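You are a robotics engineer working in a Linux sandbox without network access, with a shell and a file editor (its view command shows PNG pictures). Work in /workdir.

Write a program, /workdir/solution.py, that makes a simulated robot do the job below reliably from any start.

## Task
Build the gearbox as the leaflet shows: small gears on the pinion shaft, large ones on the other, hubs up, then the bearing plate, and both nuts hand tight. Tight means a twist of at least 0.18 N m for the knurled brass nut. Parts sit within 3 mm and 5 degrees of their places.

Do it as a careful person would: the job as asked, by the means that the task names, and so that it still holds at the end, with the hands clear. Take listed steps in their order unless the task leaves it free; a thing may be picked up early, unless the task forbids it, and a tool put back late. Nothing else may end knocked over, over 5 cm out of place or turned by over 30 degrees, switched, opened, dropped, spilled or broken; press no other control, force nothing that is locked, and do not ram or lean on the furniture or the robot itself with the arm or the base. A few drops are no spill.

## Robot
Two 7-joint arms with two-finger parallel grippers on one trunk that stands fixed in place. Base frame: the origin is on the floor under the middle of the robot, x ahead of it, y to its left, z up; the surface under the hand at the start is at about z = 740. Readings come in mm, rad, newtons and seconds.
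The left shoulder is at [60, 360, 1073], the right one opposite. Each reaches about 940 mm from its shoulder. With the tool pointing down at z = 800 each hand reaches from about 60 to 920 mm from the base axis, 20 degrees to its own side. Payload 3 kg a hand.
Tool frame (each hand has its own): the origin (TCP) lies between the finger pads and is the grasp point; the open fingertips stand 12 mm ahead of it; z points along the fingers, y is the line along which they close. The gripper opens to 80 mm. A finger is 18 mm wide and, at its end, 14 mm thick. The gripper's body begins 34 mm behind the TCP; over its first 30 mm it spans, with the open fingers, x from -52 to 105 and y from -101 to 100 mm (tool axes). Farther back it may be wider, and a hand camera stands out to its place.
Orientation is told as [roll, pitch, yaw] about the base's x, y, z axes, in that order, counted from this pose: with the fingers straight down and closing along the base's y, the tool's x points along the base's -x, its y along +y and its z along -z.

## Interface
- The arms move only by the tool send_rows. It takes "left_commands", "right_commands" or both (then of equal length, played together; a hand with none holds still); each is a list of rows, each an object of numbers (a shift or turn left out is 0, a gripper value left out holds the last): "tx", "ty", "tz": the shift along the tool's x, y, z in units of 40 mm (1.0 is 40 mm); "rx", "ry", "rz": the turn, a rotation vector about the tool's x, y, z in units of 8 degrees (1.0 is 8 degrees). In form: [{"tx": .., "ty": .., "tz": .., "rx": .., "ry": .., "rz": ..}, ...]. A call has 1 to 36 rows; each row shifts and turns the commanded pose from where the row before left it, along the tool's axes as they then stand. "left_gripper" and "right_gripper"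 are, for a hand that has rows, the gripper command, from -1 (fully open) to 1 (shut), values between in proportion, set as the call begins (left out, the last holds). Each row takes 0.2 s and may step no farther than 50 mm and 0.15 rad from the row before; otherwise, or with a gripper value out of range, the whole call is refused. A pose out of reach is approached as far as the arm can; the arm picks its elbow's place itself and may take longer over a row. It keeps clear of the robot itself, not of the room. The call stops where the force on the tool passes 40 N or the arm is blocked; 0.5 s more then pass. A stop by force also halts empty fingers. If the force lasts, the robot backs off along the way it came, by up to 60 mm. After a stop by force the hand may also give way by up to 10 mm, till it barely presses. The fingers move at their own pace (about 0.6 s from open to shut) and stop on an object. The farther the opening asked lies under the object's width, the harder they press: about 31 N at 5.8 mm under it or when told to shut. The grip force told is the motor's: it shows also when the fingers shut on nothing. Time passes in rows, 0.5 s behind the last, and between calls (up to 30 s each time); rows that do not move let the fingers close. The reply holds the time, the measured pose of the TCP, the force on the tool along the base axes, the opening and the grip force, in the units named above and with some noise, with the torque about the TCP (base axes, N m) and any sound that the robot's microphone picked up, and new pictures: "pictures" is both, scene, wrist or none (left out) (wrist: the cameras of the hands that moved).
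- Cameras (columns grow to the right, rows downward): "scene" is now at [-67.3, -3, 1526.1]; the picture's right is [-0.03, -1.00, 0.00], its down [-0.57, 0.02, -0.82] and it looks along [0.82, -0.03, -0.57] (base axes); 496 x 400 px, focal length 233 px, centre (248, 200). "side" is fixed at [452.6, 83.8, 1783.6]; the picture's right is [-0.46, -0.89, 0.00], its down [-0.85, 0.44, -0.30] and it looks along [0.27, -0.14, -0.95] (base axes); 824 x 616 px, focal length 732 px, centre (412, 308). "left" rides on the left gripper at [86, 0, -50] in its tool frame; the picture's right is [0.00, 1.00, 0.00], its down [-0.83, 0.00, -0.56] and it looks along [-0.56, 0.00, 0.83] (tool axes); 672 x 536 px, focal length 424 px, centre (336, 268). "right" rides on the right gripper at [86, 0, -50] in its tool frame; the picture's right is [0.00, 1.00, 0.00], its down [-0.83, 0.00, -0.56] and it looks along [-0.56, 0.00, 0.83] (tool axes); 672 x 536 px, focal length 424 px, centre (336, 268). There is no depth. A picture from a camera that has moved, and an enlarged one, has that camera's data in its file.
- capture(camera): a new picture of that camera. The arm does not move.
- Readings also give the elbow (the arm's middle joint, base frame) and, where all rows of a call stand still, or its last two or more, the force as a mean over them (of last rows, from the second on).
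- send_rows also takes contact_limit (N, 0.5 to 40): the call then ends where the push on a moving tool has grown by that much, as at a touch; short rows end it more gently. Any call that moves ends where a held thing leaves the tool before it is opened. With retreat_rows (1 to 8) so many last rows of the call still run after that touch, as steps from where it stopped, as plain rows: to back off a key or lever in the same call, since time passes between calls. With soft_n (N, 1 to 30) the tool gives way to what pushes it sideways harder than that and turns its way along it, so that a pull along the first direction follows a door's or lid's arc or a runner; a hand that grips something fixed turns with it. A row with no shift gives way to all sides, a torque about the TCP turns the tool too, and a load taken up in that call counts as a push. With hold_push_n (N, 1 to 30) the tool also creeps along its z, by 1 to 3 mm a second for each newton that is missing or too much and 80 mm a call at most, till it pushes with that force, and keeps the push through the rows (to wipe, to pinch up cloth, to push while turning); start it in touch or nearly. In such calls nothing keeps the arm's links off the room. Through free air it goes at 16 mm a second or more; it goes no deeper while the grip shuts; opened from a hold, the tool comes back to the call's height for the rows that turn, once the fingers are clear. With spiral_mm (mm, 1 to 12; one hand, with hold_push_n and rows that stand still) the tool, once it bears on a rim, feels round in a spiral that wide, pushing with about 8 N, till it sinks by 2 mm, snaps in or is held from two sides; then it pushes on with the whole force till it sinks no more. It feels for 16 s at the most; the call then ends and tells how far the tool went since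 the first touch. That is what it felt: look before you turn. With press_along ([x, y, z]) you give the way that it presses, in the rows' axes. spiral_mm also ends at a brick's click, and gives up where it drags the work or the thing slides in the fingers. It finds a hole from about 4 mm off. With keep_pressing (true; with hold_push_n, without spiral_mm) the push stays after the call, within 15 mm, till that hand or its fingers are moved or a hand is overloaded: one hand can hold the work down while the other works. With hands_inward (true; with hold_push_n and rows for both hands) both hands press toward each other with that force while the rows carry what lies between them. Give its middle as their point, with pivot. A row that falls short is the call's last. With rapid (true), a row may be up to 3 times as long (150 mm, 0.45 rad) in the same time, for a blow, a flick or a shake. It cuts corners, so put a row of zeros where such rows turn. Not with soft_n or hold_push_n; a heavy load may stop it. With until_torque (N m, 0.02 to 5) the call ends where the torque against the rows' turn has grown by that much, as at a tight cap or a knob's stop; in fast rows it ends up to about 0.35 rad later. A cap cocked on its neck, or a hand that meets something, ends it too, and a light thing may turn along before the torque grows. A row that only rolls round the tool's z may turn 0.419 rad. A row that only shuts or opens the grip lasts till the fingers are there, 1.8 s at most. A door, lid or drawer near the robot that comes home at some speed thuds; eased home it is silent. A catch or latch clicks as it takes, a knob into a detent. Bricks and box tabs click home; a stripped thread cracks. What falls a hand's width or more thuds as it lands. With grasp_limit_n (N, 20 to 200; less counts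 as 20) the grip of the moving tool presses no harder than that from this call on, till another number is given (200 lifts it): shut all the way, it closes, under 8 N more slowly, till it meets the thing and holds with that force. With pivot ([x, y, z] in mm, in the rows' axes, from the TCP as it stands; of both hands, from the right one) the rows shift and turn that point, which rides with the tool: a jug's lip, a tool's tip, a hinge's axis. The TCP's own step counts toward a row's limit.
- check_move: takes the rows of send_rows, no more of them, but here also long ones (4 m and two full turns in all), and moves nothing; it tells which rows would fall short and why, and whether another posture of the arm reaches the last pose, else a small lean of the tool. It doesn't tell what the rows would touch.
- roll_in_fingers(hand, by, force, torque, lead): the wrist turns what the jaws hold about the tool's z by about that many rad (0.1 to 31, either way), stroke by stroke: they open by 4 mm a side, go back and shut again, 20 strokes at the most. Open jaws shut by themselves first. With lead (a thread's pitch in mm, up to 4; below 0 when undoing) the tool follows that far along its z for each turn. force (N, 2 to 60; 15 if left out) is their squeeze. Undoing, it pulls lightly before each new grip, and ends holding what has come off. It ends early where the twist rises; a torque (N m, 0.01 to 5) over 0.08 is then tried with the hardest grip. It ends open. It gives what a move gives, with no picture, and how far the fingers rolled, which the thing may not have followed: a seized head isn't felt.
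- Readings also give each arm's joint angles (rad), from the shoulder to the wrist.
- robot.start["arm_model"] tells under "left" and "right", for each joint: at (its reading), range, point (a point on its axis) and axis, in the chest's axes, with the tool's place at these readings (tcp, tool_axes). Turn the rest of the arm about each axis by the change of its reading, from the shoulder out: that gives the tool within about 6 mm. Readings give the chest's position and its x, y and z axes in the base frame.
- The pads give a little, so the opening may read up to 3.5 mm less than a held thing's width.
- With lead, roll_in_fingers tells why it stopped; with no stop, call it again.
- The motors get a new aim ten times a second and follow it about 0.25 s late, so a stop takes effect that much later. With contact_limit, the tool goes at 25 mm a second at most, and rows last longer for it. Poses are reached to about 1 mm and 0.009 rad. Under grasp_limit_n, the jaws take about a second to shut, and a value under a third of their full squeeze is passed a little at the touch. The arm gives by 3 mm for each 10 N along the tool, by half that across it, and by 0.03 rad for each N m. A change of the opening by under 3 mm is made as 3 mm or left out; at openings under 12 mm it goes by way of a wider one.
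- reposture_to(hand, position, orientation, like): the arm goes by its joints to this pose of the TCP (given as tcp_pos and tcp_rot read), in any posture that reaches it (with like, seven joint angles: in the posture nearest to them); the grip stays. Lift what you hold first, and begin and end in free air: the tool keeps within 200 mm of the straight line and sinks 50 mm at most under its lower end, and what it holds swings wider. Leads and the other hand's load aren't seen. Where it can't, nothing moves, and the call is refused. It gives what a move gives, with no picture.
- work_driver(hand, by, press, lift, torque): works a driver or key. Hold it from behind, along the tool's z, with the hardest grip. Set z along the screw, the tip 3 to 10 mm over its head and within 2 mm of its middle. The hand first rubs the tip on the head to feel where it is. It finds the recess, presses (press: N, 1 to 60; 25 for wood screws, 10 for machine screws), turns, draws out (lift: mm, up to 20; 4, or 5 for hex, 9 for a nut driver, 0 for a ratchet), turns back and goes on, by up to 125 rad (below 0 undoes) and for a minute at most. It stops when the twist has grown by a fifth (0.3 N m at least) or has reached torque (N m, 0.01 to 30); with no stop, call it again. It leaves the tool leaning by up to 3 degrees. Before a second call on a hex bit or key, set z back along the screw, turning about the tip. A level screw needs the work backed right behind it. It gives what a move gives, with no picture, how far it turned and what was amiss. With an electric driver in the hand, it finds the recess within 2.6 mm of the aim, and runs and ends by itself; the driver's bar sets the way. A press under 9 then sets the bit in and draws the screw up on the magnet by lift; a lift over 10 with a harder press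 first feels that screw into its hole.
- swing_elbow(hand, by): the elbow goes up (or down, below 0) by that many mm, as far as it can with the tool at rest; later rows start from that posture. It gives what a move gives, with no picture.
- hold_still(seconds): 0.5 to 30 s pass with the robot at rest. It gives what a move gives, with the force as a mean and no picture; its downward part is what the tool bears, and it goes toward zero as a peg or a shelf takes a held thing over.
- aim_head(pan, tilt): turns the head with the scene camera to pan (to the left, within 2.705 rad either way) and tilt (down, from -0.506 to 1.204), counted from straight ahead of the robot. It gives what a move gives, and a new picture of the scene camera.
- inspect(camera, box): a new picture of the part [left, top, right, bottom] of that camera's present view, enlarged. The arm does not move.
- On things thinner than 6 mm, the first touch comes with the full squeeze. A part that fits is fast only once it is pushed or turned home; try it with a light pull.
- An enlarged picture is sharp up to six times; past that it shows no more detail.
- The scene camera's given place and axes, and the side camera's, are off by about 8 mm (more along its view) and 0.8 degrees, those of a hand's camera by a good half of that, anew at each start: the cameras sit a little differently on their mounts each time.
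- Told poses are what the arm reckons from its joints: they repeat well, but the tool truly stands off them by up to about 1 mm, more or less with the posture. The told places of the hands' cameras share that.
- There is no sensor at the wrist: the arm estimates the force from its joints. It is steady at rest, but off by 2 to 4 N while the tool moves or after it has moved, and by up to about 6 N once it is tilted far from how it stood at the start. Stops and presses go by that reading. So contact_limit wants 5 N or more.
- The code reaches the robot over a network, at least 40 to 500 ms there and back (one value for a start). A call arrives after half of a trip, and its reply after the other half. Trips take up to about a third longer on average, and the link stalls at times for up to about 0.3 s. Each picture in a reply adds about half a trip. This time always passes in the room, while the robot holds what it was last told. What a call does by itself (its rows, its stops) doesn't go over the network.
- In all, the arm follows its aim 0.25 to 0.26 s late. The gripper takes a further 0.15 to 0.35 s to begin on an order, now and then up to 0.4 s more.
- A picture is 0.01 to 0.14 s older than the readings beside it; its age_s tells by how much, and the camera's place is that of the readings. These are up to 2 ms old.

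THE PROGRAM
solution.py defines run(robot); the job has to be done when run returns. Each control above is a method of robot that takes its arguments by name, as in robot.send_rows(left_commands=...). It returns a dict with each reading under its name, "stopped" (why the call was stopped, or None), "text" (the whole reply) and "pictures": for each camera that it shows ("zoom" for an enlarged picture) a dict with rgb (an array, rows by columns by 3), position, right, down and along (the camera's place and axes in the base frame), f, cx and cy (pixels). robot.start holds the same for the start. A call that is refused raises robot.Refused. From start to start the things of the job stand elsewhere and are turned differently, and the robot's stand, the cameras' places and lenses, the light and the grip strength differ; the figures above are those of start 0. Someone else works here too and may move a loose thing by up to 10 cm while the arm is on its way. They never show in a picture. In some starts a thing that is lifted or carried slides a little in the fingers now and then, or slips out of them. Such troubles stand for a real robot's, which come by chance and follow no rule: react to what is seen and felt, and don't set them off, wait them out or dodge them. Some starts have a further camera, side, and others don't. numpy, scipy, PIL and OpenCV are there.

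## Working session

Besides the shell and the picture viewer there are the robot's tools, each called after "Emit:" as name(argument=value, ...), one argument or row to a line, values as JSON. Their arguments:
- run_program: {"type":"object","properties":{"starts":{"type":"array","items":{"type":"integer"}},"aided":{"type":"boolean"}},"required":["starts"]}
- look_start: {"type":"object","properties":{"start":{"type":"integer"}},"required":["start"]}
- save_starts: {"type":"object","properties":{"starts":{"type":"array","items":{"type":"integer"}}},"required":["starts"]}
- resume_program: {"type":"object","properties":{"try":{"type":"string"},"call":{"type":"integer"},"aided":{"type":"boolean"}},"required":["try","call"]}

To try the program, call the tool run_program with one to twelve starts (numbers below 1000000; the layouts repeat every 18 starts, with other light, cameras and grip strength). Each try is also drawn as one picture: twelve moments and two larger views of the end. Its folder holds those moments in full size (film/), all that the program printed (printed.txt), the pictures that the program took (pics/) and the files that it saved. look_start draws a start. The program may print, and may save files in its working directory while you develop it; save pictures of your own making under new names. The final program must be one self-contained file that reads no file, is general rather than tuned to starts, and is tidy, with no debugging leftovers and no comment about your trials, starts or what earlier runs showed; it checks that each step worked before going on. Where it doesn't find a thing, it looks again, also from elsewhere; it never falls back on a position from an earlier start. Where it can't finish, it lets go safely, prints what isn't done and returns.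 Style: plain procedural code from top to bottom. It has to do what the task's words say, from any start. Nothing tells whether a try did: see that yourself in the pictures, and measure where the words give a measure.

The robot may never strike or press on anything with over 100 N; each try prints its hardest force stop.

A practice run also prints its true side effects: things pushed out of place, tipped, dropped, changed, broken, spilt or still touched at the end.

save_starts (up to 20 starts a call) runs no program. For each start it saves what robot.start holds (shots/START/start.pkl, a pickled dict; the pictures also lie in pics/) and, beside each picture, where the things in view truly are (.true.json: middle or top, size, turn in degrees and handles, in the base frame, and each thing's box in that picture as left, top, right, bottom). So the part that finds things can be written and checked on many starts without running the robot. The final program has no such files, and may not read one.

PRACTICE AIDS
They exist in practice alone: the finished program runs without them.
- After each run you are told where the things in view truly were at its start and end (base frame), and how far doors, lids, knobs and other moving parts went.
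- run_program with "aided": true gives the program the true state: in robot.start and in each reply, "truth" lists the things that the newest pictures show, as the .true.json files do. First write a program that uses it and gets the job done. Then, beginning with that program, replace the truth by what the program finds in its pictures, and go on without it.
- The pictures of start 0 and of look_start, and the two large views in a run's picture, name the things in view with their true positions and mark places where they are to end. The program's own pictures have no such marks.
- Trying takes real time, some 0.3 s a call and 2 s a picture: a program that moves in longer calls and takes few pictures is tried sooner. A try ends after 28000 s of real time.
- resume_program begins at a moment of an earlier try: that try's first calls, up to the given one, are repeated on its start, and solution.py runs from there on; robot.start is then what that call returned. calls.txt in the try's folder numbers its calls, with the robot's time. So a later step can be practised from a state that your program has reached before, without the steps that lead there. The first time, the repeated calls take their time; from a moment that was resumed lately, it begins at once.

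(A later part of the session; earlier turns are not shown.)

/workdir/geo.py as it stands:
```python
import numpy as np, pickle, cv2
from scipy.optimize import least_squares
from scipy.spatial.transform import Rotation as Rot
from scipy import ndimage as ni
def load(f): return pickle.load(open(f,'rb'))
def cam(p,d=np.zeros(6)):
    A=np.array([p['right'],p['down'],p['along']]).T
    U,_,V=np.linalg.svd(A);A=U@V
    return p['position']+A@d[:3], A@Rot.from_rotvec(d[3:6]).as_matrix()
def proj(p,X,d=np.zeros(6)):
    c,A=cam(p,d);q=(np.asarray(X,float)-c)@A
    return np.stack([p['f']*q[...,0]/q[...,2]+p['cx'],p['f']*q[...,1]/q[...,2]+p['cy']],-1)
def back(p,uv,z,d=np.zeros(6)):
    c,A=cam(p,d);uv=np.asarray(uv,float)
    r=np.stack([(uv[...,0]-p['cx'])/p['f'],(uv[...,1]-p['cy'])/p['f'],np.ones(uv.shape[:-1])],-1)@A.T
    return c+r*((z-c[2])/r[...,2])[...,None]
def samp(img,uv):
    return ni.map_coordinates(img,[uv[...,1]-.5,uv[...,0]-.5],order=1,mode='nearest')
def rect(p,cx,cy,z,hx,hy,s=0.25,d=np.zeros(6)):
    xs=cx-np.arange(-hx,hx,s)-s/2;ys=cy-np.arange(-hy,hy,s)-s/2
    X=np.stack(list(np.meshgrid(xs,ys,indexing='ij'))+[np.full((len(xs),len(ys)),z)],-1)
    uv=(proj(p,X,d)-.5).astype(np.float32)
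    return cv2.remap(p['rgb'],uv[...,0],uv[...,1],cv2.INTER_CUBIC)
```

View /workdir/pics/a.png

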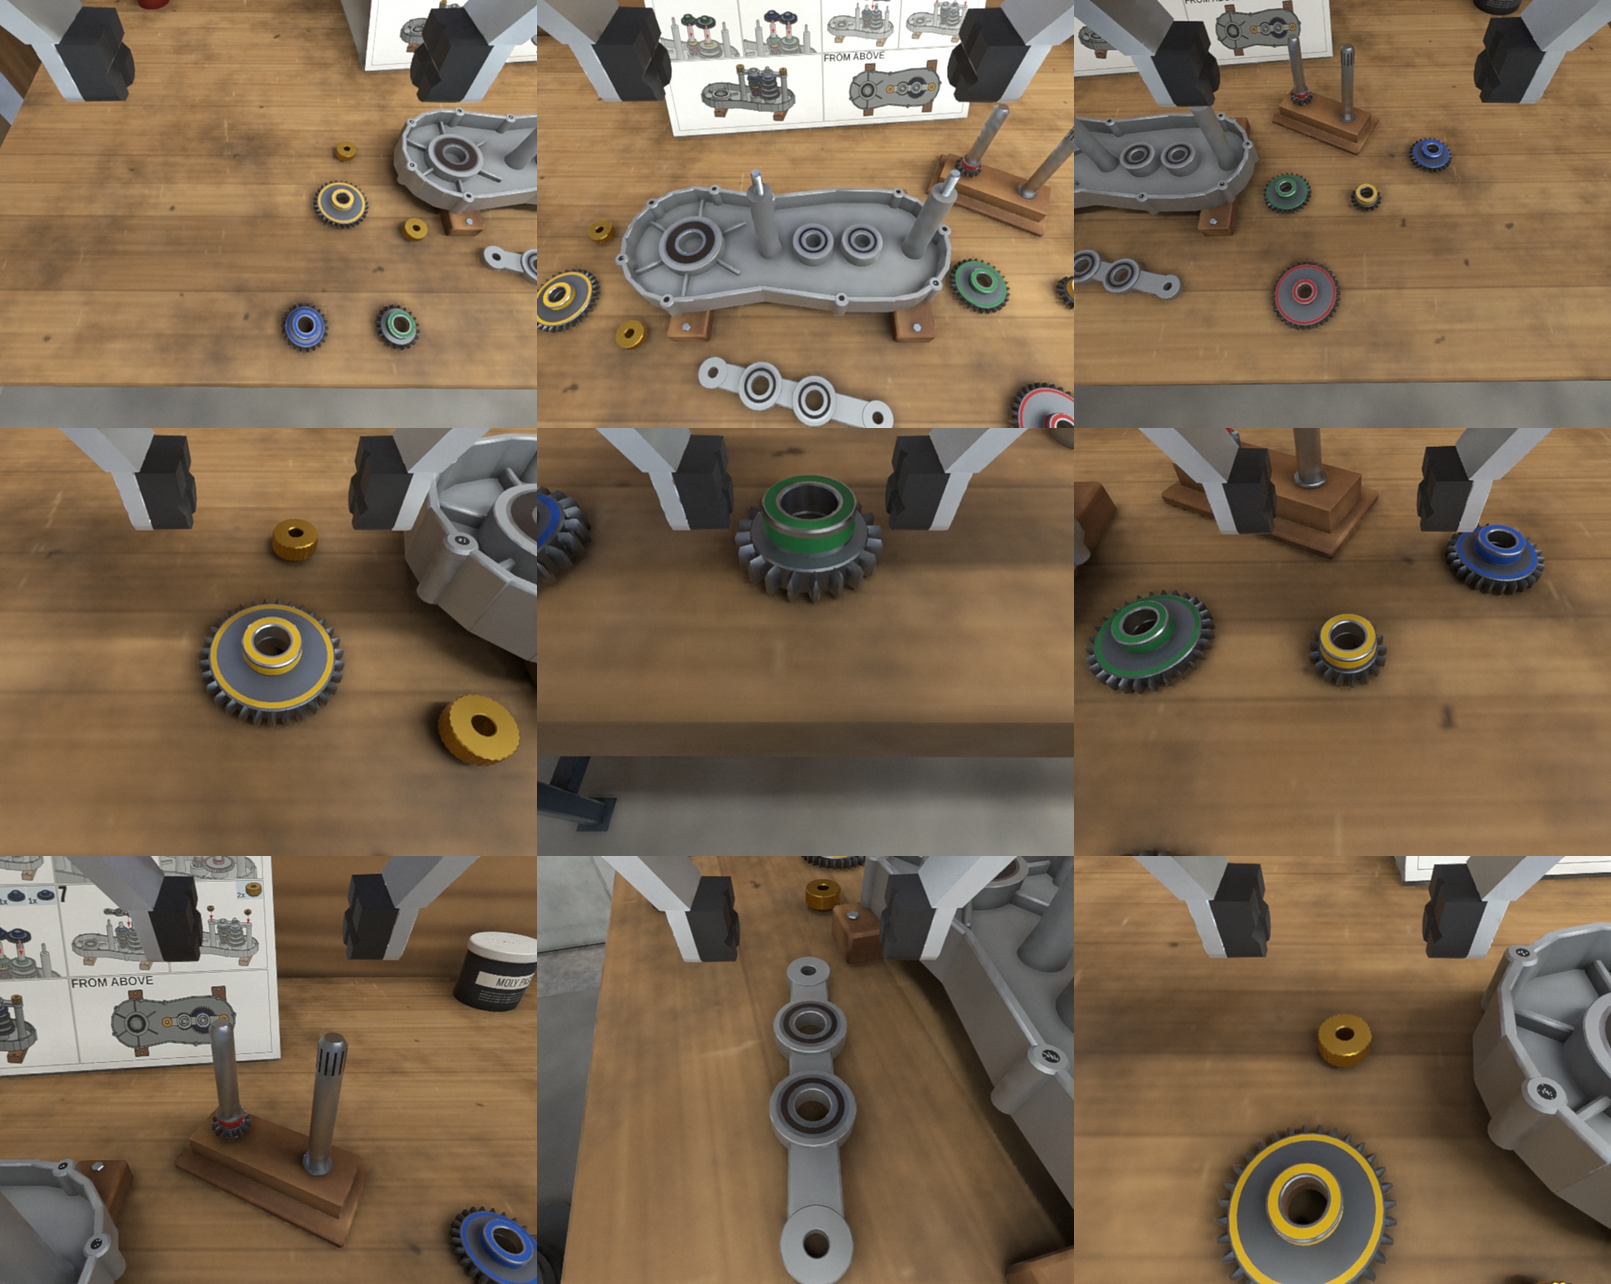

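```bash
mkdir -p /workdir/src && cd /workdir && cat > cal0.py <<'E'
from geo import *
import glob,sys
from PIL import Image
def circ(n): a=np.arange(n)*2*np.pi/n; return np.stack([np.cos(a),np.sin(a),0*a],-1)
def ringk(r0,r1,s,m=2.5):
    n=int((r1+m)/s)+1;y,x=np.mgrid[-n:n+1,-n:n+1]*s;r=np.hypot(x,y)
    a=((r>=r0)&(r<=r1)).astype(np.float32);b=(((r>r1)&(r<=r1+m))|((r<r0)&(r>r0-m))).astype(np.float32)
    return b/b.sum()-a/a.sum()
def seal(p,c,d,win=9):
    im=rect(p,c[0],c[1],c[2],win+20,win+20,.5,d);g=np.log(im.astype(np.float32).mean(2)+10)
    a=cv2.filter2D(g,-1,ringk(11.35,14.35,.5))[40:-40,40:-40]
    i=np.unravel_index(a.argmax(),a.shape);q=np.array([c[0]+win-i[0]*.5-.25,c[1]+win-i[1]*.5-.25,c[2]])
    L=np.log(p['rgb'].astype(float).mean(2)+10);U=circ(48);rs=np.arange(10.5,15.3,.1)
    pr=lambda r: samp(L,proj(p,q+U[:,None]*r[None,:,None],d))
    v=(pr(rs-2.4)+pr(rs+2.4))/2-(pr(rs-.7)+pr(rs)+pr(rs+.7))/3
    r=rs[v.argmax(1)];P=q+U*r[:,None]
    f=least_squares(lambda x:np.linalg.norm(P[:,:2]-x[:2],axis=1)-x[2],[q[0],q[1],12.86],loss='cauchy',f_scale=.2)
    return np.array([f.x[0],f.x[1],c[2]]),f.x[2],a.max()
out={}
for s in (1,2,3,4,5,6,7,13):
  for h in ('left','right'):
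    V=[load(f'runs/011_start{s}/{h}_c{i}.pkl') for i in range(5)]
    d=np.zeros(6);B=np.array([759.8,-94.2,788]);A=B+[0,48,0]
    for it in range(2):
        ob=[(p,k,seal(p,c,d)) for p in V for k,c in enumerate((B,A))]
        ob2=[(p,k,proj(p,o[0],d)) for p,k,o in ob]
        def res(x):
            C=[np.r_[x[6:8],788],np.r_[x[6:8]+48*np.array([np.sin(x[8]),np.cos(x[8])]),788]]
            return np.r_[np.concatenate([(back(p,uv,788,x[:6])-C[k])[:2] for p,k,uv in ob2])/.2,x[:3]/4,x[3:6]/.008]
        f=least_squares(res,np.r_[d,B[:2],0],loss='soft_l1');d=f.x[:6];B=np.r_[f.x[6:8],788];A=B+48*np.array([np.sin(f.x[8]),np.cos(f.x[8]),0])
    print(s,h,np.round(d[:3],1),np.round(d[3:]*1000,1),np.round(B[:2],1),round(np.degrees(f.x[8]),1),'res',np.round(np.abs(f.fun[:20]).max()*.2,2),'r',np.round([o[1] for _,_,o in ob][::2],2),'min',round(min(o[2] for _,_,o in ob),2))
    wb=np.median(np.stack([samp(V[3]['rgb'][...,k].astype(float),proj(V[3],np.concatenate([A+circ(40)*17,B+circ(40)*17]),d)) for k in range(3)],-1),0)
    print('     wb',wb)
    out[s,h]=(d,B,A,wb)
pickle.dump(out,open('cal.pkl','wb'))
E
python cal0.py
```

```text
1 left [ 1.3  5.2 -1.9] [-7.9 -3.8  0.2] [760.  -94.4] -0.2 res 0.16 r [12.92 12.9  12.89 12.86 12.86] min 0.53
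     wb [132.00061209 118.79168349 111.38863203]
1 right [-3.2 -4.9  7.6] [ 6.7 -6.7 -0.1] [760.  -94.4] -0.1 res 0.21 r [12.89 12.99 12.9  12.91 12.93] min 0.58
     wb [108.40322909 103.03222122  98.10800072]
2 left [ 0.   0.8 -9.7] [ 0.8 -6.   2. ] [760.4 -93.3] 0.1 res 0.14 r [12.83 12.86 12.86 12.81 12.84] min 0.6
     wb [143.77787567 142.55217233 138.7800141 ]
2 right [ -1.4   2.5 -10.6] [-2.4  2.7  8.2] [759.4 -94.2] 0.4 res 0.22 r [12.87 12.9  13.08 12.86 13.24] min 0.85
     wb [137.23084929 133.77499234 129.32809339]
3 left [ 1.4 -1.6 -2.3] [ -1.6   7.8 -14.2] [760.6 -92.8] -0.3 res 1.36 r [12.88 12.93 12.87 13.1  12.98] min 0.62
     wb [156.99786194 154.66321438 157.12616377]
3 right [ 4.5 -2.8 16.2] [1.2 1.8 2.9] [760.4 -94.4] 0.2 res 0.88 r [12.86 13.08 13.04 13.07 13.26] min 0.65
     wb [129.4055297  124.35894809 125.25561428]
4 left [1.2 1.3 4.2] [ 2.6 -1.2 -1.6] [760.  -94.2] 0.2 res 0.45 r [12.87 12.88 12.8  12.86 12.83] min 0.58
     wb [153.97803393 159.37985398 165.48419133]
4 right [ 2.  -1.8 -3.4] [-2.2  1.   3.1] [760.1 -93.7] -0.3 res 0.17 r [12.88 12.91 12.87 12.85 12.92] min 0.68
     wb [118.65472561 122.00261373 127.63207146]
5 left [-5.4  3.6  0.8] [ 4.5 -2.4  1. ] [760.1 -93.7] -0.6 res 0.37 r [12.91 12.97 12.88 12.82 12.85] min 0.8
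     wb [131.20157668 138.3951221  141.10625101]
5 right [ 2.2 -3.9  4.4] [ 3.7  5.9 -1.9] [760.4 -94.1] -0.2 res 0.61 r [12.87 12.94 12.89 12.89 12.87] min 0.6
     wb [118.36410987 122.42793967 124.86933453]
6 left [-0.2 -0.2  6.3] [ -0.    3.9 -16. ] [759.7 -93.2] -0.4 res 0.37 r [12.85 12.95 12.83 12.86 12.71] min 0.65
     wb [127.42825269 132.50640448 139.96697967]
6 right [ 2.8 -1.7  0.5] [-0.   0.9 -0.7] [759.9 -94.1] -0.1 res 0.2 r [12.88 12.89 12.91 12.92 12.96] min 0.76
     wb [110.30433499 112.77678054 114.79425898]
7 left [-1.2 -2.   1.5] [-1.   6.6 -0.4] [759.8 -92.5] -0.1 res 0.23 r [12.82 12.86 12.8  12.79 12.84] min 0.6
     wb [121.07736035 121.60550859 116.99212845]
7 right [-2.5  0.7 -6.4] [0.5 4.7 1.8] [759.6 -94.1] 0.1 res 0.21 r [12.87 12.83 12.86 12.84 12.87] min 0.7
     wb [90.40530424 91.84806228 88.87128341]
13 left [-6.6 -3.3  2.4] [-7.2 10.7 -2. ] [761.3 -94.2] -0.4 res 0.26 r [12.86 12.89 12.88 12.87 12.8 ] min 0.73
     wb [152.29694545 145.83215082 138.74283521]
13 right [ -3.5  -2.3 -10.9] [ -2.    3.6 -10.9] [760.4 -94.6] -0.6 res 0.19 r [12.87 12.88 12.86 12.85 12.87] min 0.83
     wb [120.12037009 114.9056598  105.99386637]
```

```bash
cd /workdir && cat > cal1.py <<'E'
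exec(open('cal0.py').read().split('out={}')[0])
cal=load('cal.pkl')
for (s,h),(d,B,A,wb) in cal.items():
    V=[load(f'runs/011_start{s}/{h}_c{i}.pkl') for i in range(5)]
    ob=[(p,k,seal(p,c,d,3)) for p in V for k,c in enumerate((B,A))]
    ob2=[(p,k,proj(p,o[0],d)) for p,k,o in ob]
    def res(x):
        C=[np.r_[x[6:8],788],np.r_[x[6:8]+48*np.array([np.sin(x[8]),np.cos(x[8])]),788]]
        return np.r_[np.concatenate([(back(p,uv,788,x[:6])-C[k])[:2] for p,k,uv in ob2])/.2,x[:3]/[4,4,10],x[3:6]/.008]
    f=least_squares(res,np.r_[d,B[:2],0])
    print(s,h,np.round(f.x[:3],1),np.round(f.x[6:8],1),' '.join(f'{v*.2:.1f}' for v in f.fun[:20]),'|',' '.join(f'{o[1]:.2f}' for _,_,o in ob), [round(p['age_s'],2) for p in V] if 'age_s' in V[0] else list(V[0]))
E
python cal1.py
```

```text
1 left [ 1.3  5.2 -2. ] [760.  -94.4] -0.0 0.0 0.0 0.0 -0.1 0.0 -0.1 -0.1 0.1 0.0 0.0 0.0 0.1 -0.1 0.1 -0.1 -0.0 0.1 -0.0 0.0 | 12.93 12.87 12.90 12.86 12.88 12.84 12.86 12.86 12.86 12.88 [0.1, 0.13, 0.11, 0.11, 0.1]
1 right [-3.2 -4.9  7.6] [760.  -94.4] 0.0 -0.0 -0.0 0.0 0.2 -0.1 0.2 0.1 -0.1 -0.1 -0.1 0.1 -0.1 0.0 -0.1 0.1 -0.0 -0.1 0.0 -0.1 | 12.89 12.88 12.98 12.96 12.90 12.88 12.91 12.89 12.92 12.93 [0.11, 0.12, 0.12, 0.11, 0.1]
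2 left [-0.   0.8 -9.8] [760.4 -93.3] 0.0 0.0 0.0 0.0 -0.1 -0.1 -0.1 -0.1 0.0 0.0 0.1 -0.1 0.0 0.1 -0.0 -0.0 0.0 0.1 0.0 0.0 | 12.83 12.85 12.86 12.88 12.86 12.85 12.80 12.83 12.84 12.85 [0.09, 0.1, 0.09, 0.11, 0.09]
2 right [ -1.3   2.7 -10.7] [759.4 -94. ] 0.0 -0.0 -0.1 0.0 0.1 -0.0 0.1 -0.1 0.2 0.0 -0.2 0.3 -0.0 -0.1 0.1 -0.1 -0.3 0.1 -0.0 -0.0 | 12.88 12.85 12.95 12.89 13.11 12.91 12.93 12.88 13.24 12.91 [0.09, 0.1, 0.12, 0.12, 0.1]
3 left [ 1.4 -1.7 -3.6] [760.7 -93.2] -0.1 -0.1 -0.2 0.1 1.0 0.5 0.7 0.7 -0.4 -0.2 -0.4 0.3 -0.1 -0.1 -0.2 0.1 -0.3 -0.8 0.2 -0.4 | 12.90 12.86 12.91 12.93 12.86 13.09 13.11 13.00 12.96 12.98 [0.03, 0.02, 0.01, 0.05, 0.04]
3 right [ 4.5 -2.9 15.7] [760.3 -94.5] -0.0 -0.0 -0.1 0.0 0.7 -0.2 0.6 0.2 -0.1 0.0 -0.3 0.6 -0.2 -0.1 -0.0 -0.1 -0.4 -0.3 -0.1 -0.1 | 12.86 12.91 13.05 13.13 12.89 13.00 13.10 12.92 13.25 12.99 [0.03, 0.04, 0.02, 0.02, 0.03]
4 left [1.3 1.3 4.5] [760.  -94.1] 0.1 0.1 0.0 -0.1 -0.3 -0.0 -0.3 -0.2 0.1 0.1 0.1 -0.1 0.1 -0.1 0.1 -0.1 -0.0 0.2 0.0 0.2 | 12.87 12.86 12.88 12.90 12.81 12.83 12.86 12.86 12.84 12.88 [0.02, 0.02, 0.02, 0.04, 0.04]
4 right [ 2.  -1.8 -3.4] [760.1 -93.7] -0.0 -0.0 -0.0 0.0 0.2 -0.0 0.1 0.0 -0.1 0.1 -0.0 0.1 0.0 -0.0 -0.0 0.0 -0.1 -0.1 -0.0 -0.0 | 12.88 12.89 12.90 12.87 12.87 12.86 12.85 12.84 12.91 12.88 [0.02, 0.02, 0.03, 0.03, 0.04]
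5 left [-5.   3.6  0.1] [760.3 -93.8] -0.0 -0.0 0.0 0.0 0.0 -0.0 -0.1 0.1 0.0 -0.0 -0.0 -0.0 0.0 -0.0 0.0 0.1 -0.0 0.2 0.1 -0.2 | 12.88 12.84 12.93 12.83 12.85 12.91 12.75 12.84 12.78 12.89 [0.11, 0.12, 0.11, 0.1, 0.1]
5 right [ 2.2 -4.   4. ] [760.5 -94.1] -0.0 -0.1 -0.0 0.1 0.4 -0.0 0.4 0.2 -0.1 0.0 -0.2 0.2 -0.1 -0.1 -0.2 0.1 -0.1 -0.3 -0.1 -0.1 | 12.88 12.92 12.95 12.95 12.89 12.87 12.90 12.87 12.88 12.91 [0.11, 0.12, 0.11, 0.11, 0.1]
6 left [-0.3 -0.2  6.2] [759.6 -93.2] 0.0 0.0 0.0 -0.1 -0.3 -0.0 -0.3 -0.0 0.1 -0.1 0.2 -0.1 -0.1 0.0 -0.0 0.0 0.2 0.4 0.1 -0.1 | 12.85 12.84 12.92 12.85 12.81 12.78 12.85 12.83 12.78 12.78 [0.04, 0.04, 0.03, 0.04, 0.02]
6 right [ 2.8 -1.7  0.5] [759.9 -94.1] -0.0 0.0 -0.0 0.0 0.1 0.0 0.1 0.0 -0.0 -0.1 -0.1 0.2 0.0 -0.0 -0.0 -0.0 -0.1 -0.1 -0.0 -0.0 | 12.87 12.85 12.89 12.89 12.90 12.94 12.90 12.87 12.95 12.90 [0.03, 0.03, 0.04, 0.04, 0.03]
7 left [-1.2 -2.   1.5] [759.8 -92.4] 0.0 0.0 0.0 -0.1 -0.2 -0.0 -0.2 -0.1 -0.0 0.0 0.0 -0.1 0.1 0.2 0.1 0.0 0.0 -0.0 0.0 0.1 | 12.82 12.85 12.86 12.81 12.79 12.78 12.80 12.80 12.84 12.90 [0.04, 0.04, 0.03, 0.04, 0.05]
7 right [-2.5  0.8 -6.5] [759.6 -94.1] 0.0 0.0 -0.0 -0.0 -0.2 0.1 -0.2 -0.1 0.1 -0.0 0.1 -0.0 0.1 -0.0 0.0 -0.2 -0.0 0.1 0.1 0.1 | 12.87 12.86 12.83 12.83 12.86 12.89 12.84 12.82 12.88 12.88 [0.05, 0.04, 0.04, 0.04, 0.05]
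13 left [-6.5 -3.2  2.6] [761.4 -94.2] -0.1 -0.1 0.0 -0.0 0.1 0.0 -0.0 0.1 -0.0 -0.1 0.1 0.1 -0.1 0.1 -0.1 -0.0 0.1 0.1 -0.0 -0.1 | 12.86 12.87 12.95 12.89 12.89 12.94 12.87 12.89 12.58 12.99 [0.11, 0.09, 0.11, 0.1, 0.11]
13 right [ -3.6  -2.3 -10.8] [760.5 -94.6] -0.0 0.0 -0.0 -0.1 0.2 0.2 -0.0 0.2 -0.1 -0.0 -0.1 -0.0 -0.0 -0.1 0.0 -0.1 -0.1 -0.2 0.0 -0.0 | 12.87 12.83 12.87 12.90 12.87 12.96 12.85 12.84 12.86 12.83 [0.1, 0.09, 0.1, 0.11, 0.09]
```

```bash
cd /workdir && cat > cal2.py <<'E'
exec(open('cal0.py').read().split('out={}')[0])
cal=load('cal.pkl')
def edges(p,q,d,r0=12.86):
    L=np.log(p['rgb'].astype(float).mean(2)+10);U=circ(32);rs=np.arange(r0-1.5,r0+1.5,.05)
    pr=lambda r: samp(L,proj(p,q+U[:,None]*r[None,:,None],d))
    v=(pr(rs-2.4)+pr(rs+2.4))/2-(pr(rs-.7)+pr(rs)+pr(rs+.7))/3
    return proj(p,q+U*rs[v.argmax(1)][:,None],d)
for (s,h),(d,B,A,wb) in cal.items():
    V=[load(f'runs/011_start{s}/{h}_c{i}.pkl') for i in range(5)]
    ob=[(p,k,edges(p,seal(p,c,d,3)[0],d)) for p in V for k,c in enumerate((B,A))]
    line=f'{s} {h[0]}'
    for mode in ([0,0,0],[1,0,0],[0,1,0],[1,1,0],[0,0,1]):
        def res(x):
            z=788+x[11]*mode[2]
            C=[np.r_[x[6:8],z],np.r_[x[6:8]+48*np.array([np.sin(x[8]),np.cos(x[8])]),z]]
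            o=[]
            for p,k,uv in ob:
                c=np.array([p['cx'],p['cy']]);w=(uv-c)/p['f'];w=w*(1+x[9]*mode[0]+x[10]*mode[1]*(w**2).sum(1,keepdims=True))
                o.append(np.linalg.norm((back(p,w*p['f']+c,z,x[:6])-C[k])[:,:2],axis=1)-12.86)
            return np.r_[np.concatenate(o)/.15,x[:3]/[4,4,10],x[3:6]/.008,x[9]/.05,x[10]/.2,x[11]/5]
        f=least_squares(res,np.r_[d,B[:2],0,0,0,0],loss='soft_l1',x_scale=[1,1,1,.003,.003,.003,1,1,.01,.01,.02,1])
        line+=f' | c{f.cost:.0f} z{f.x[2]:.1f} '+' '.join(f'{f.x[9+i]:.3f}' for i in range(3) if mode[i])
    print(line)
E
python cal2.py
```

```text
1 l | c68 z-1.9  | c65 z-3.1 -0.005 | c62 z-1.5 0.014 | c62 z-1.7 -0.001 0.013 | c64 z-1.8 -0.270
1 r | c116 z7.9  | c115 z7.5 -0.002 | c116 z7.8 -0.004 | c115 z7.2 -0.003 -0.010 | c84 z7.5 0.785
2 l | c73 z-9.9  | c72 z-10.5 -0.003 | c71 z-9.7 0.009 | c71 z-9.5 0.001 0.011 | c63 z-9.7 -0.462
2 r | c382 z-9.8  | c377 z-7.5 0.010 | c376 z-11.0 -0.067 | c374 z-9.3 0.006 -0.050 | c370 z-10.1 0.648
3 l | c634 z-2.2  | c619 z2.8 0.021 | c596 z-3.8 -0.074 | c596 z-2.9 0.003 -0.069 | c382 z-3.7 3.443
3 r | c521 z16.2  | c521 z15.8 -0.002 | c519 z15.5 -0.050 | c517 z14.0 -0.006 -0.066 | c329 z15.2 2.838
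4 l | c141 z4.4  | c138 z3.0 -0.006 | c132 z4.8 0.020 | c131 z5.2 0.002 0.022 | c71 z4.9 -1.217
4 r | c65 z-3.4  | c65 z-3.6 -0.001 | c64 z-3.6 -0.013 | c64 z-4.2 -0.003 -0.019 | c49 z-3.6 0.480
5 l | c305 z0.8  | c305 z1.2 0.002 | c305 z0.8 -0.003 | c305 z1.1 0.001 -0.001 | c305 z0.8 0.130
5 r | c181 z4.5  | c180 z4.2 -0.002 | c180 z4.4 -0.007 | c180 z3.8 -0.003 -0.012 | c47 z3.5 1.681
6 l | c194 z6.5  | c194 z5.9 -0.003 | c181 z7.2 0.037 | c180 z8.3 0.005 0.043 | c173 z6.7 -0.724
6 r | c126 z0.8  | c125 z1.8 0.005 | c124 z0.3 -0.036 | c123 z0.9 0.002 -0.031 | c118 z0.6 0.424
7 l | c162 z1.1  | c161 z1.9 0.004 | c161 z0.9 -0.011 | c161 z1.4 0.002 -0.008 | c138 z1.4 -0.775
7 r | c125 z-6.4  | c125 z-6.5 -0.000 | c125 z-6.4 0.002 | c125 z-6.4 0.000 0.002 | c104 z-6.2 -0.615
13 l | c214 z2.8  | c210 z0.8 -0.009 | c206 z3.2 0.028 | c206 z2.5 -0.003 0.024 | c214 z2.8 -0.025
13 r | c203 z-11.2  | c202 z-10.1 0.005 | c202 z-11.7 -0.038 | c201 z-10.7 0.004 -0.029 | c201 z-11.3 0.244
```

```bash
cd /workdir && cat > prof0.py <<'E'
exec(open('cal0.py').read().split('out={}')[0])
cal=load('cal.pkl')
s=4;ims=[]
for h,f,names in (('left','left_large_yellow_hi',['large yellow']),('left','left_small_green_hi',['small green']),('left','left_small_blue_hi',['small blue']),('right','right_large_red_hi',['large red']),('right','right_small_yellow_hi',['small yellow','large green']),('right','right_large_blue_hi',['large blue']),('left','left_knurled_brass_nut_hi',['knurled brass nut'])):
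    p=load(f'runs/011_start{s}/{f}.pkl');d,B,A,wb=cal[s,h]
    for n in names:
        t=[t for t in p['truth'] if t['name'].startswith(n)][0];c=t['centre']
        ims.append(rect(p,c[0],c[1],750,40,40,.2,d))
for im in ims:
    for r in (10,20,30): cv2.circle(im,(200,200),r*5,(255,0,255),1)
W=np.vstack([np.hstack(ims[:4]),np.hstack(ims[4:8])]);Image.fromarray(W).save('pics/a.png')
print(p['truth'][:3])
E
python prof0.py
```

```text
[{'name': 'pinion shaft', 'centre': [869.0, -232.0, 804.0], 'size': [29.0, 30.0, 112.0], 'yaw': -117.0, 'tilt': 0, 'foot_top_z': [748.0, 860.0]}, {'name': 'splined shaft', 'centre': [837.0, -294.0, 809.0], 'size': [21.0, 21.0, 122.0], 'yaw': -117.0, 'tilt': 0, 'foot_top_z': [748.0, 870.0]}, {'name': 'large red marked gear', 'centre': [604.0, -246.0, 749.0], 'size': [74.0, 74.0, 18.0], 'yaw': -57.0, 'tilt': 0, 'foot_top_z': [740.0, 758.0]}]
```

View /workdir/pics/a.png

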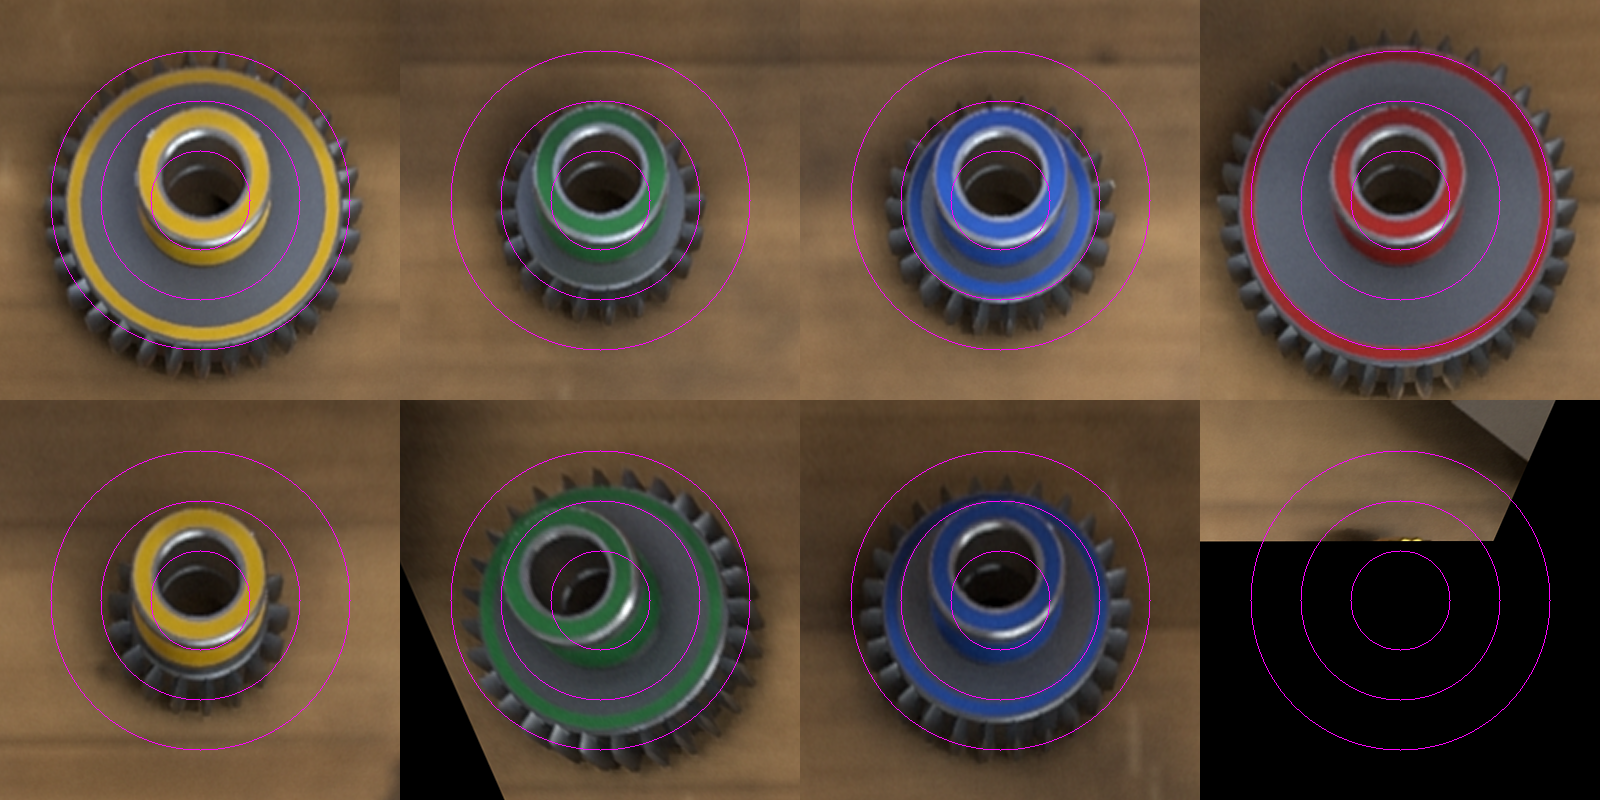

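```bash
cd /workdir && cat > prof1.py <<'E'
exec(open('cal0.py').read().split('out={}')[0])
cal=load('cal.pkl')
def feat(p,wb):
    g=np.log(p['rgb'].astype(np.float32)*(wb.mean()/wb)+12)
    return np.dstack([g.mean(2),g[...,0]-g[...,1],(g[...,0]+g[...,1])/2-g[...,2]])
def mean(F,p,c,r,z,d):
    uv=proj(p,np.r_[c[:2],z]+circ(48)*r,d)
    if uv.min()<3 or uv[:,0].max()>668 or uv[:,1].max()>440: return None
    return np.median(np.stack([samp(F[...,k],uv) for k in range(3)],-1),0)
import collections
D=collections.defaultdict(list)
for (s,h),(d,B,A,wb) in cal.items():
    for f in glob.glob(f'runs/011_start{s}/{h}_ov*.pkl')+glob.glob(f'runs/011_start{s}/{h}_*hi.pkl'):
        p=load(f);F=feat(p,wb);k='ov' if '_ov' in f else 'hi'
        for t in p['truth']:
            c=t['centre'];R=t['size'][0]/2;n=t['name']
            if 'gear' in n: q={n.split()[1]+'hub':(10.6,758),'teeth':(R-2,746),'wood':(R+12,740),'bore':(4,758)}; 
            elif 'nut' in n: q={'nut':(8.5,754),'nutbore':(1.5,754),'nutwood':(25,740)}
            else: continue
            if 'gear' in n and R>30: q['disc']=(21,749)
            for kk,(r,z) in q.items():
                m=mean(F,p,c,r,z,d)
                if m is not None: D[kk,k].append(m)
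for k in sorted(D):
    a=np.array(D[k]);print(k,len(a),'  '.join(n+str(np.round(np.percentile(a[:,i],[0,10,50,90,100]),2)) for i,n in enumerate(('L','rg','yb'))))
E
python prof1.py
```

```text
('bluehub', 'hi') 24 L[4.09 4.2  4.44 4.6  4.7 ]  rg[-0.57 -0.51 -0.47 -0.3  -0.28]  yb[-0.94 -0.88 -0.84 -0.68 -0.62]
('bluehub', 'ov') 22 L[4.28 4.44 4.57 4.74 4.78]  rg[-0.45 -0.41 -0.27 -0.18 -0.16]  yb[-0.83 -0.78 -0.65 -0.53 -0.45]
('bore', 'hi') 81 L[3.31 3.47 3.69 3.88 4.02]  rg[0.03 0.08 0.16 0.19 0.25]  yb[0.03 0.13 0.27 0.33 0.43]
('bore', 'ov') 122 L[3.32 3.47 3.76 3.99 4.28]  rg[0.03 0.08 0.15 0.19 0.23]  yb[0.04 0.12 0.24 0.34 0.4 ]
('disc', 'hi') 25 L[4.2  4.32 4.53 4.69 4.76]  rg[-0.03 -0.01 -0.01  0.01  0.03]  yb[-0.07 -0.05 -0.03  0.01  0.05]
('disc', 'ov') 41 L[4.16 4.36 4.62 4.76 4.84]  rg[-0.03 -0.02 -0.01  0.02  0.03]  yb[-0.06 -0.05 -0.03  0.    0.03]
('greenhub', 'hi') 11 L[4.28 4.29 4.43 4.56 4.68]  rg[-0.73 -0.71 -0.65 -0.4  -0.28]  yb[0.09 0.09 0.13 0.15 0.16]
('greenhub', 'ov') 48 L[4.18 4.35 4.53 4.76 4.99]  rg[-0.64 -0.56 -0.46 -0.29 -0.07]  yb[0.04 0.09 0.12 0.15 0.2 ]
('nut', 'hi') 28 L[3.93 4.21 4.53 4.67 4.74]  rg[-0.01  0.23  0.27  0.33  0.37]  yb[-0.01  0.91  0.98  1.08  1.19]
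('nut', 'ov') 47 L[3.83 4.21 4.56 4.79 4.9 ]  rg[-0.02  0.03  0.25  0.3   0.32]  yb[-0.03  0.03  0.96  1.02  1.05]
('nutbore', 'hi') 29 L[2.81 2.97 3.15 3.43 4.65]  rg[-0.01  0.4   0.46  0.54  0.63]  yb[-0.01  0.46  0.81  1.01  1.16]
('nutbore', 'ov') 47 L[3.   3.05 3.28 4.63 4.99]  rg[-0.03  0.03  0.44  0.48  0.64]  yb[-0.04  0.05  0.91  1.16  1.28]
('nutwood', 'hi') 27 L[4.11 4.31 4.56 4.69 4.91]  rg[-0.01  0.23  0.25  0.27  0.27]  yb[-0.01  0.42  0.47  0.5   0.52]
('nutwood', 'ov') 47 L[4.27 4.38 4.58 4.82 4.97]  rg[-0.02  0.08  0.24  0.27  0.28]  yb[-0.03  0.11  0.46  0.51  0.53]
('redhub', 'hi') 11 L[3.92 4.08 4.25 4.35 4.39]  rg[0.87 1.05 1.1  1.16 1.19]  yb[0.5  0.6  0.62 0.7  0.71]
('redhub', 'ov') 17 L[4.33 4.35 4.51 4.62 4.8 ]  rg[0.24 0.59 0.82 0.91 0.99]  yb[0.13 0.32 0.45 0.49 0.57]
('teeth', 'hi') 71 L[3.66 3.86 4.07 4.21 4.54]  rg[0.02 0.06 0.11 0.13 0.19]  yb[0.   0.07 0.16 0.22 0.33]
('teeth', 'ov') 118 L[3.7  3.93 4.11 4.32 4.48]  rg[0.04 0.08 0.13 0.18 0.22]  yb[0.03 0.15 0.24 0.31 0.35]
('wood', 'hi') 58 L[4.32 4.38 4.55 4.69 4.87]  rg[0.21 0.23 0.25 0.26 0.29]  yb[0.42 0.44 0.46 0.49 0.53]
('wood', 'ov') 113 L[4.29 4.47 4.65 4.89 5.05]  rg[0.21 0.22 0.24 0.26 0.28]  yb[0.38 0.42 0.46 0.5  0.52]
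('yellowhub', 'hi') 29 L[4.34 4.56 4.69 4.86 4.96]  rg[0.14 0.19 0.21 0.23 0.24]  yb[0.61 0.98 1.36 1.53 1.65]
('yellowhub', 'ov') 33 L[4.59 4.76 4.93 5.07 5.3 ]  rg[0.04 0.14 0.18 0.2  0.21]  yb[0.52 0.6  0.73 0.93 0.96]
```

```bash
cd /workdir && cat > prof2.py <<'E'
exec(open('cal0.py').read().split('out={}')[0])
cal=load('cal.pkl')
def side(p,c,d,z0=745,z1=880,hw=28,s=.25):
    cc,_=cam(p,d);n=np.r_[c[:2]-cc[:2],0];n/=np.linalg.norm(n);t=np.array([n[1],-n[0],0])
    zs=np.arange(z1,z0,-s);ts=np.arange(-hw,hw,s)
    X=np.r_[c[:2],0]+ts[None,:,None]*t+zs[:,None,None]*np.array([0,0,1.])
    uv=(proj(p,X,d)-.5).astype(np.float32)
    im=cv2.remap(p['rgb'],uv[...,0],uv[...,1],cv2.INTER_CUBIC)
    for z in range(750,880,10): cv2.line(im,(0,int((z1-z)/s)),(8,int((z1-z)/s)),(255,0,255),1)
    return im
ims=[]
for s,f in ((4,'rack0'),(2,'rack0'),(13,'rack0'),(7,'rack0')):
    p=load(f'runs/011_start{s}/{f}.pkl');d=cal[s,'right'][0]
    for t in p['truth']:
        if t['name'].endswith('shaft'): ims.append(side(p,np.array(t['centre']),d))
top=np.hstack(ims)
p=load('runs/011_start4/right_c0.pkl');d,B,A,_=cal[4,'right']
a=rect(p,760,-20,791,120,200,.4,d)
p=load('runs/011_start4/rack_spl.pkl');b=p['rgb'][::-1,::-1]
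W=np.zeros((540+600,top.shape[1],3),np.uint8);W[:540]=top[:540];W[540:,:1000]=a;W[540:540+536,1000:1672]=b
for r,y in ((65,-94.2+168),):
    cv2.circle(W,(int((180-y)/.4),540+300),int(r/.4),(255,0,255),1)
cv2.circle(W,(int((180+94.2+20)/.4),540+300),int(65/.4),(255,0,255),1)
Image.fromarray(W).save('pics/a.png')
E
python prof2.py
```

```text
(no output)
```

View /workdir/pics/a.png

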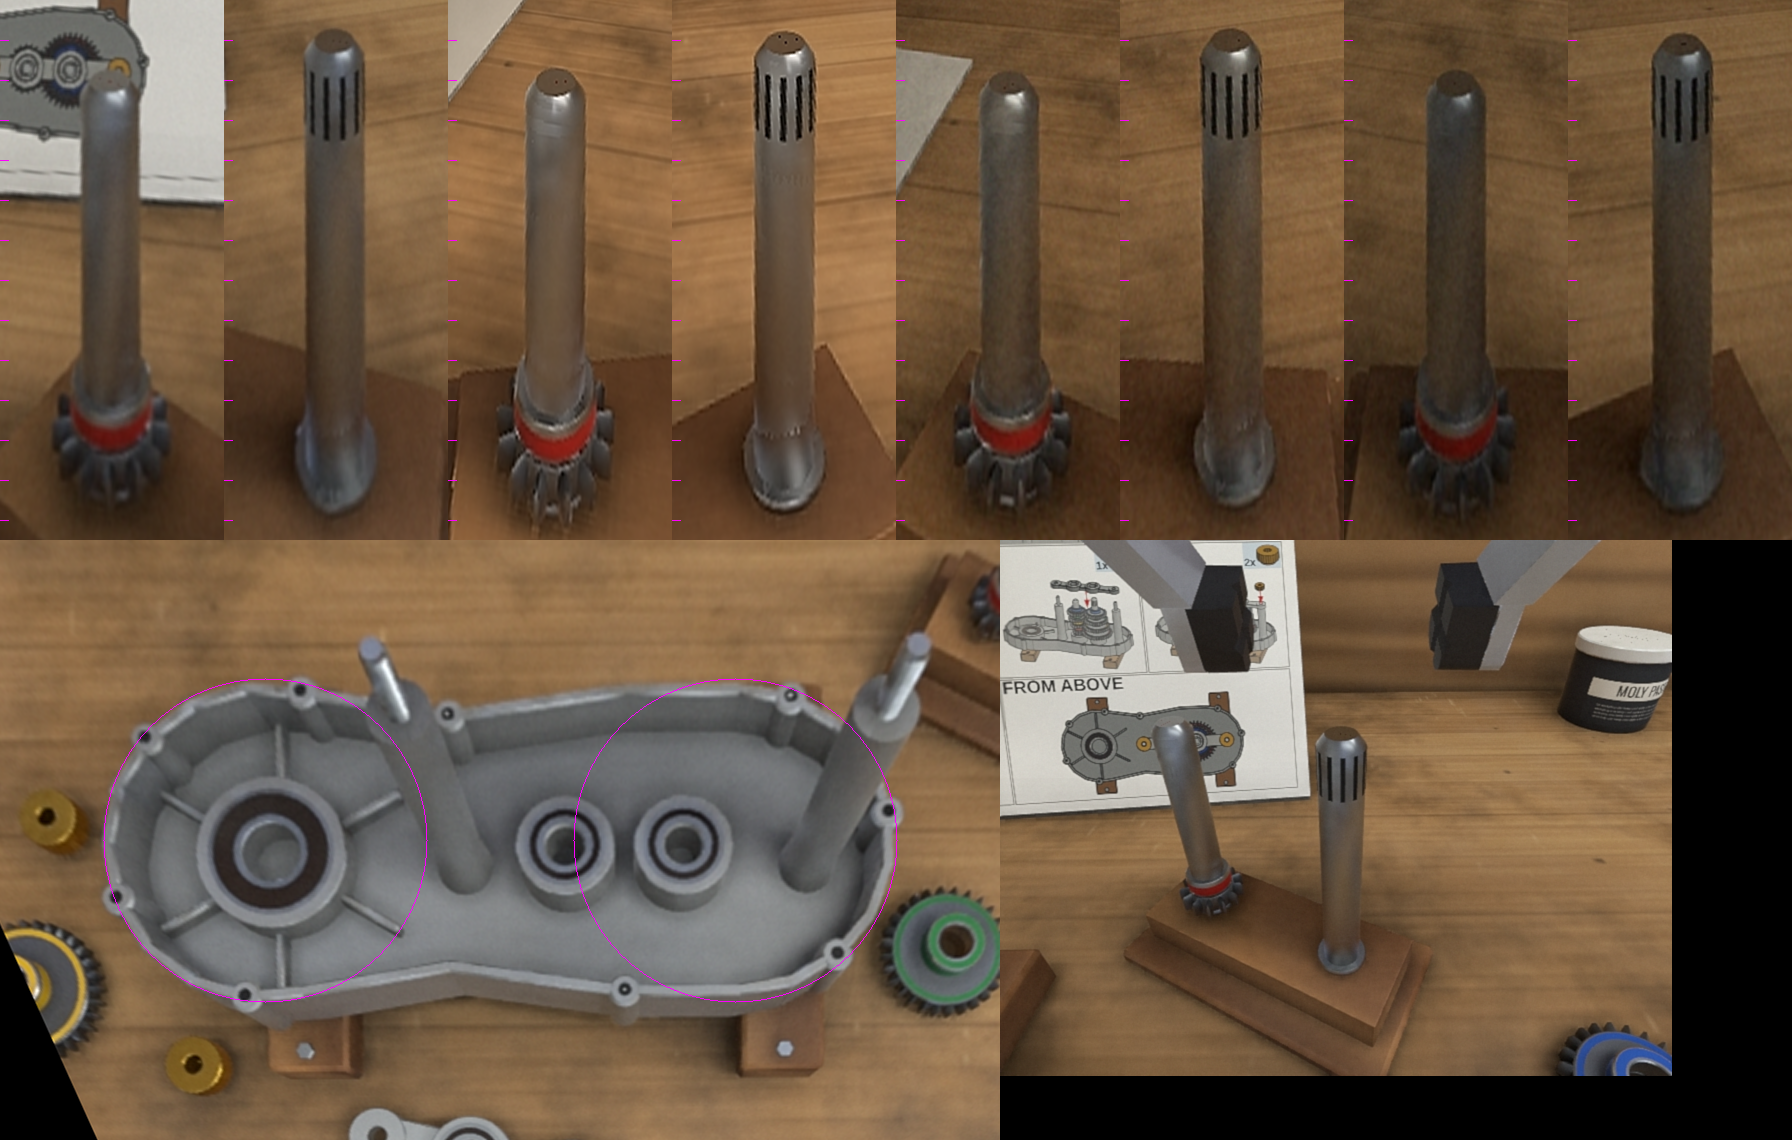

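```bash
cd /workdir && ls runs/*/hand*.pkl; cat > hv.py <<'E'
from geo import *
import glob
from PIL import Image
ims=[]
for f in sorted(glob.glob('runs/*/hand*.pkl'))[:3]:
    p=load(f);print(f,[k for k in p],p['position'],np.round(p['tcp'][0]),np.round(p['tcp'][1],2).tolist())
    ims.append(p['rgb'])
Image.fromarray(np.hstack(ims)).save('pics/a.png')
d=load('shots/0/start.pkl');print(d['arm_model']['right'])
E
python hv.py
```

```text
runs/005_start0/hand0.pkl
runs/005_start0/hand1.pkl
runs/005_start0/hand2.pkl
runs/005_start0/hand0.pkl ['position', 'right', 'down', 'along', 'f', 'cx', 'cy', 'age_s', 'rgb', 'tcp'] [559.8 239.9 905.3] [560. 150. 951.] [[0.0, 1.0, 0.0], [0.54, 0.0, -0.84], [-0.84, 0.0, -0.54]]
runs/005_start0/hand1.pkl ['position', 'right', 'down', 'along', 'f', 'cx', 'cy', 'age_s', 'rgb', 'tcp'] [559.8 239.7 905.3] [560. 150. 951.] [[0.0, 1.0, 0.0], [0.54, 0.0, -0.84], [-0.84, 0.0, -0.54]]
runs/005_start0/hand2.pkl ['position', 'right', 'down', 'along', 'f', 'cx', 'cy', 'age_s', 'rgb', 'tcp'] [559.8 239.7 905.3] [560. 150. 951.] [[0.0, 1.0, 0.0], [0.54, 0.0, -0.84], [-0.84, 0.0, -0.54]]
{'at': [0.23859, -0.08412, 0.09058, 2.0635, 0.0082, 1.16169, 0.3262], 'range': [[-2.86234, 2.86234], [-1.72788, 1.72788], [-2.86234, 2.86234], [0.10472, 3.03687], [-2.86234, 2.86234], [-0.57596, 3.12414], [-3.64774, 2.07694]], 'point': [[60.0, -360.0, 0.0], [60.0, -360.0, 0.0], [34.2, -366.3, 314.9], [112.0, -339.7, 321.8], [476.7, -215.8, 244.8], [476.7, -215.8, 244.8], [560.1, -187.7, 137.8]], 'axis': [[0.0, 0.0, 1.0], [-0.2364, 0.9717, 0.0], [-0.0816, -0.0199, 0.9965], [-0.323, 0.9464, -0.0076], [0.8693, 0.2935, -0.3976], [-0.3199, 0.9474, -0.0001], [0.0002, -0.0001, -1.0]], 'slides': [False, False, False, False, False, False, False], 'tcp': [560.1, -187.7, 37.8], 'tool_axes':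 [[-1.0, 0.0005, -0.0002], [0.0005, 1.0, -0.0001], [0.0002, -0.0001, -1.0]]}
```

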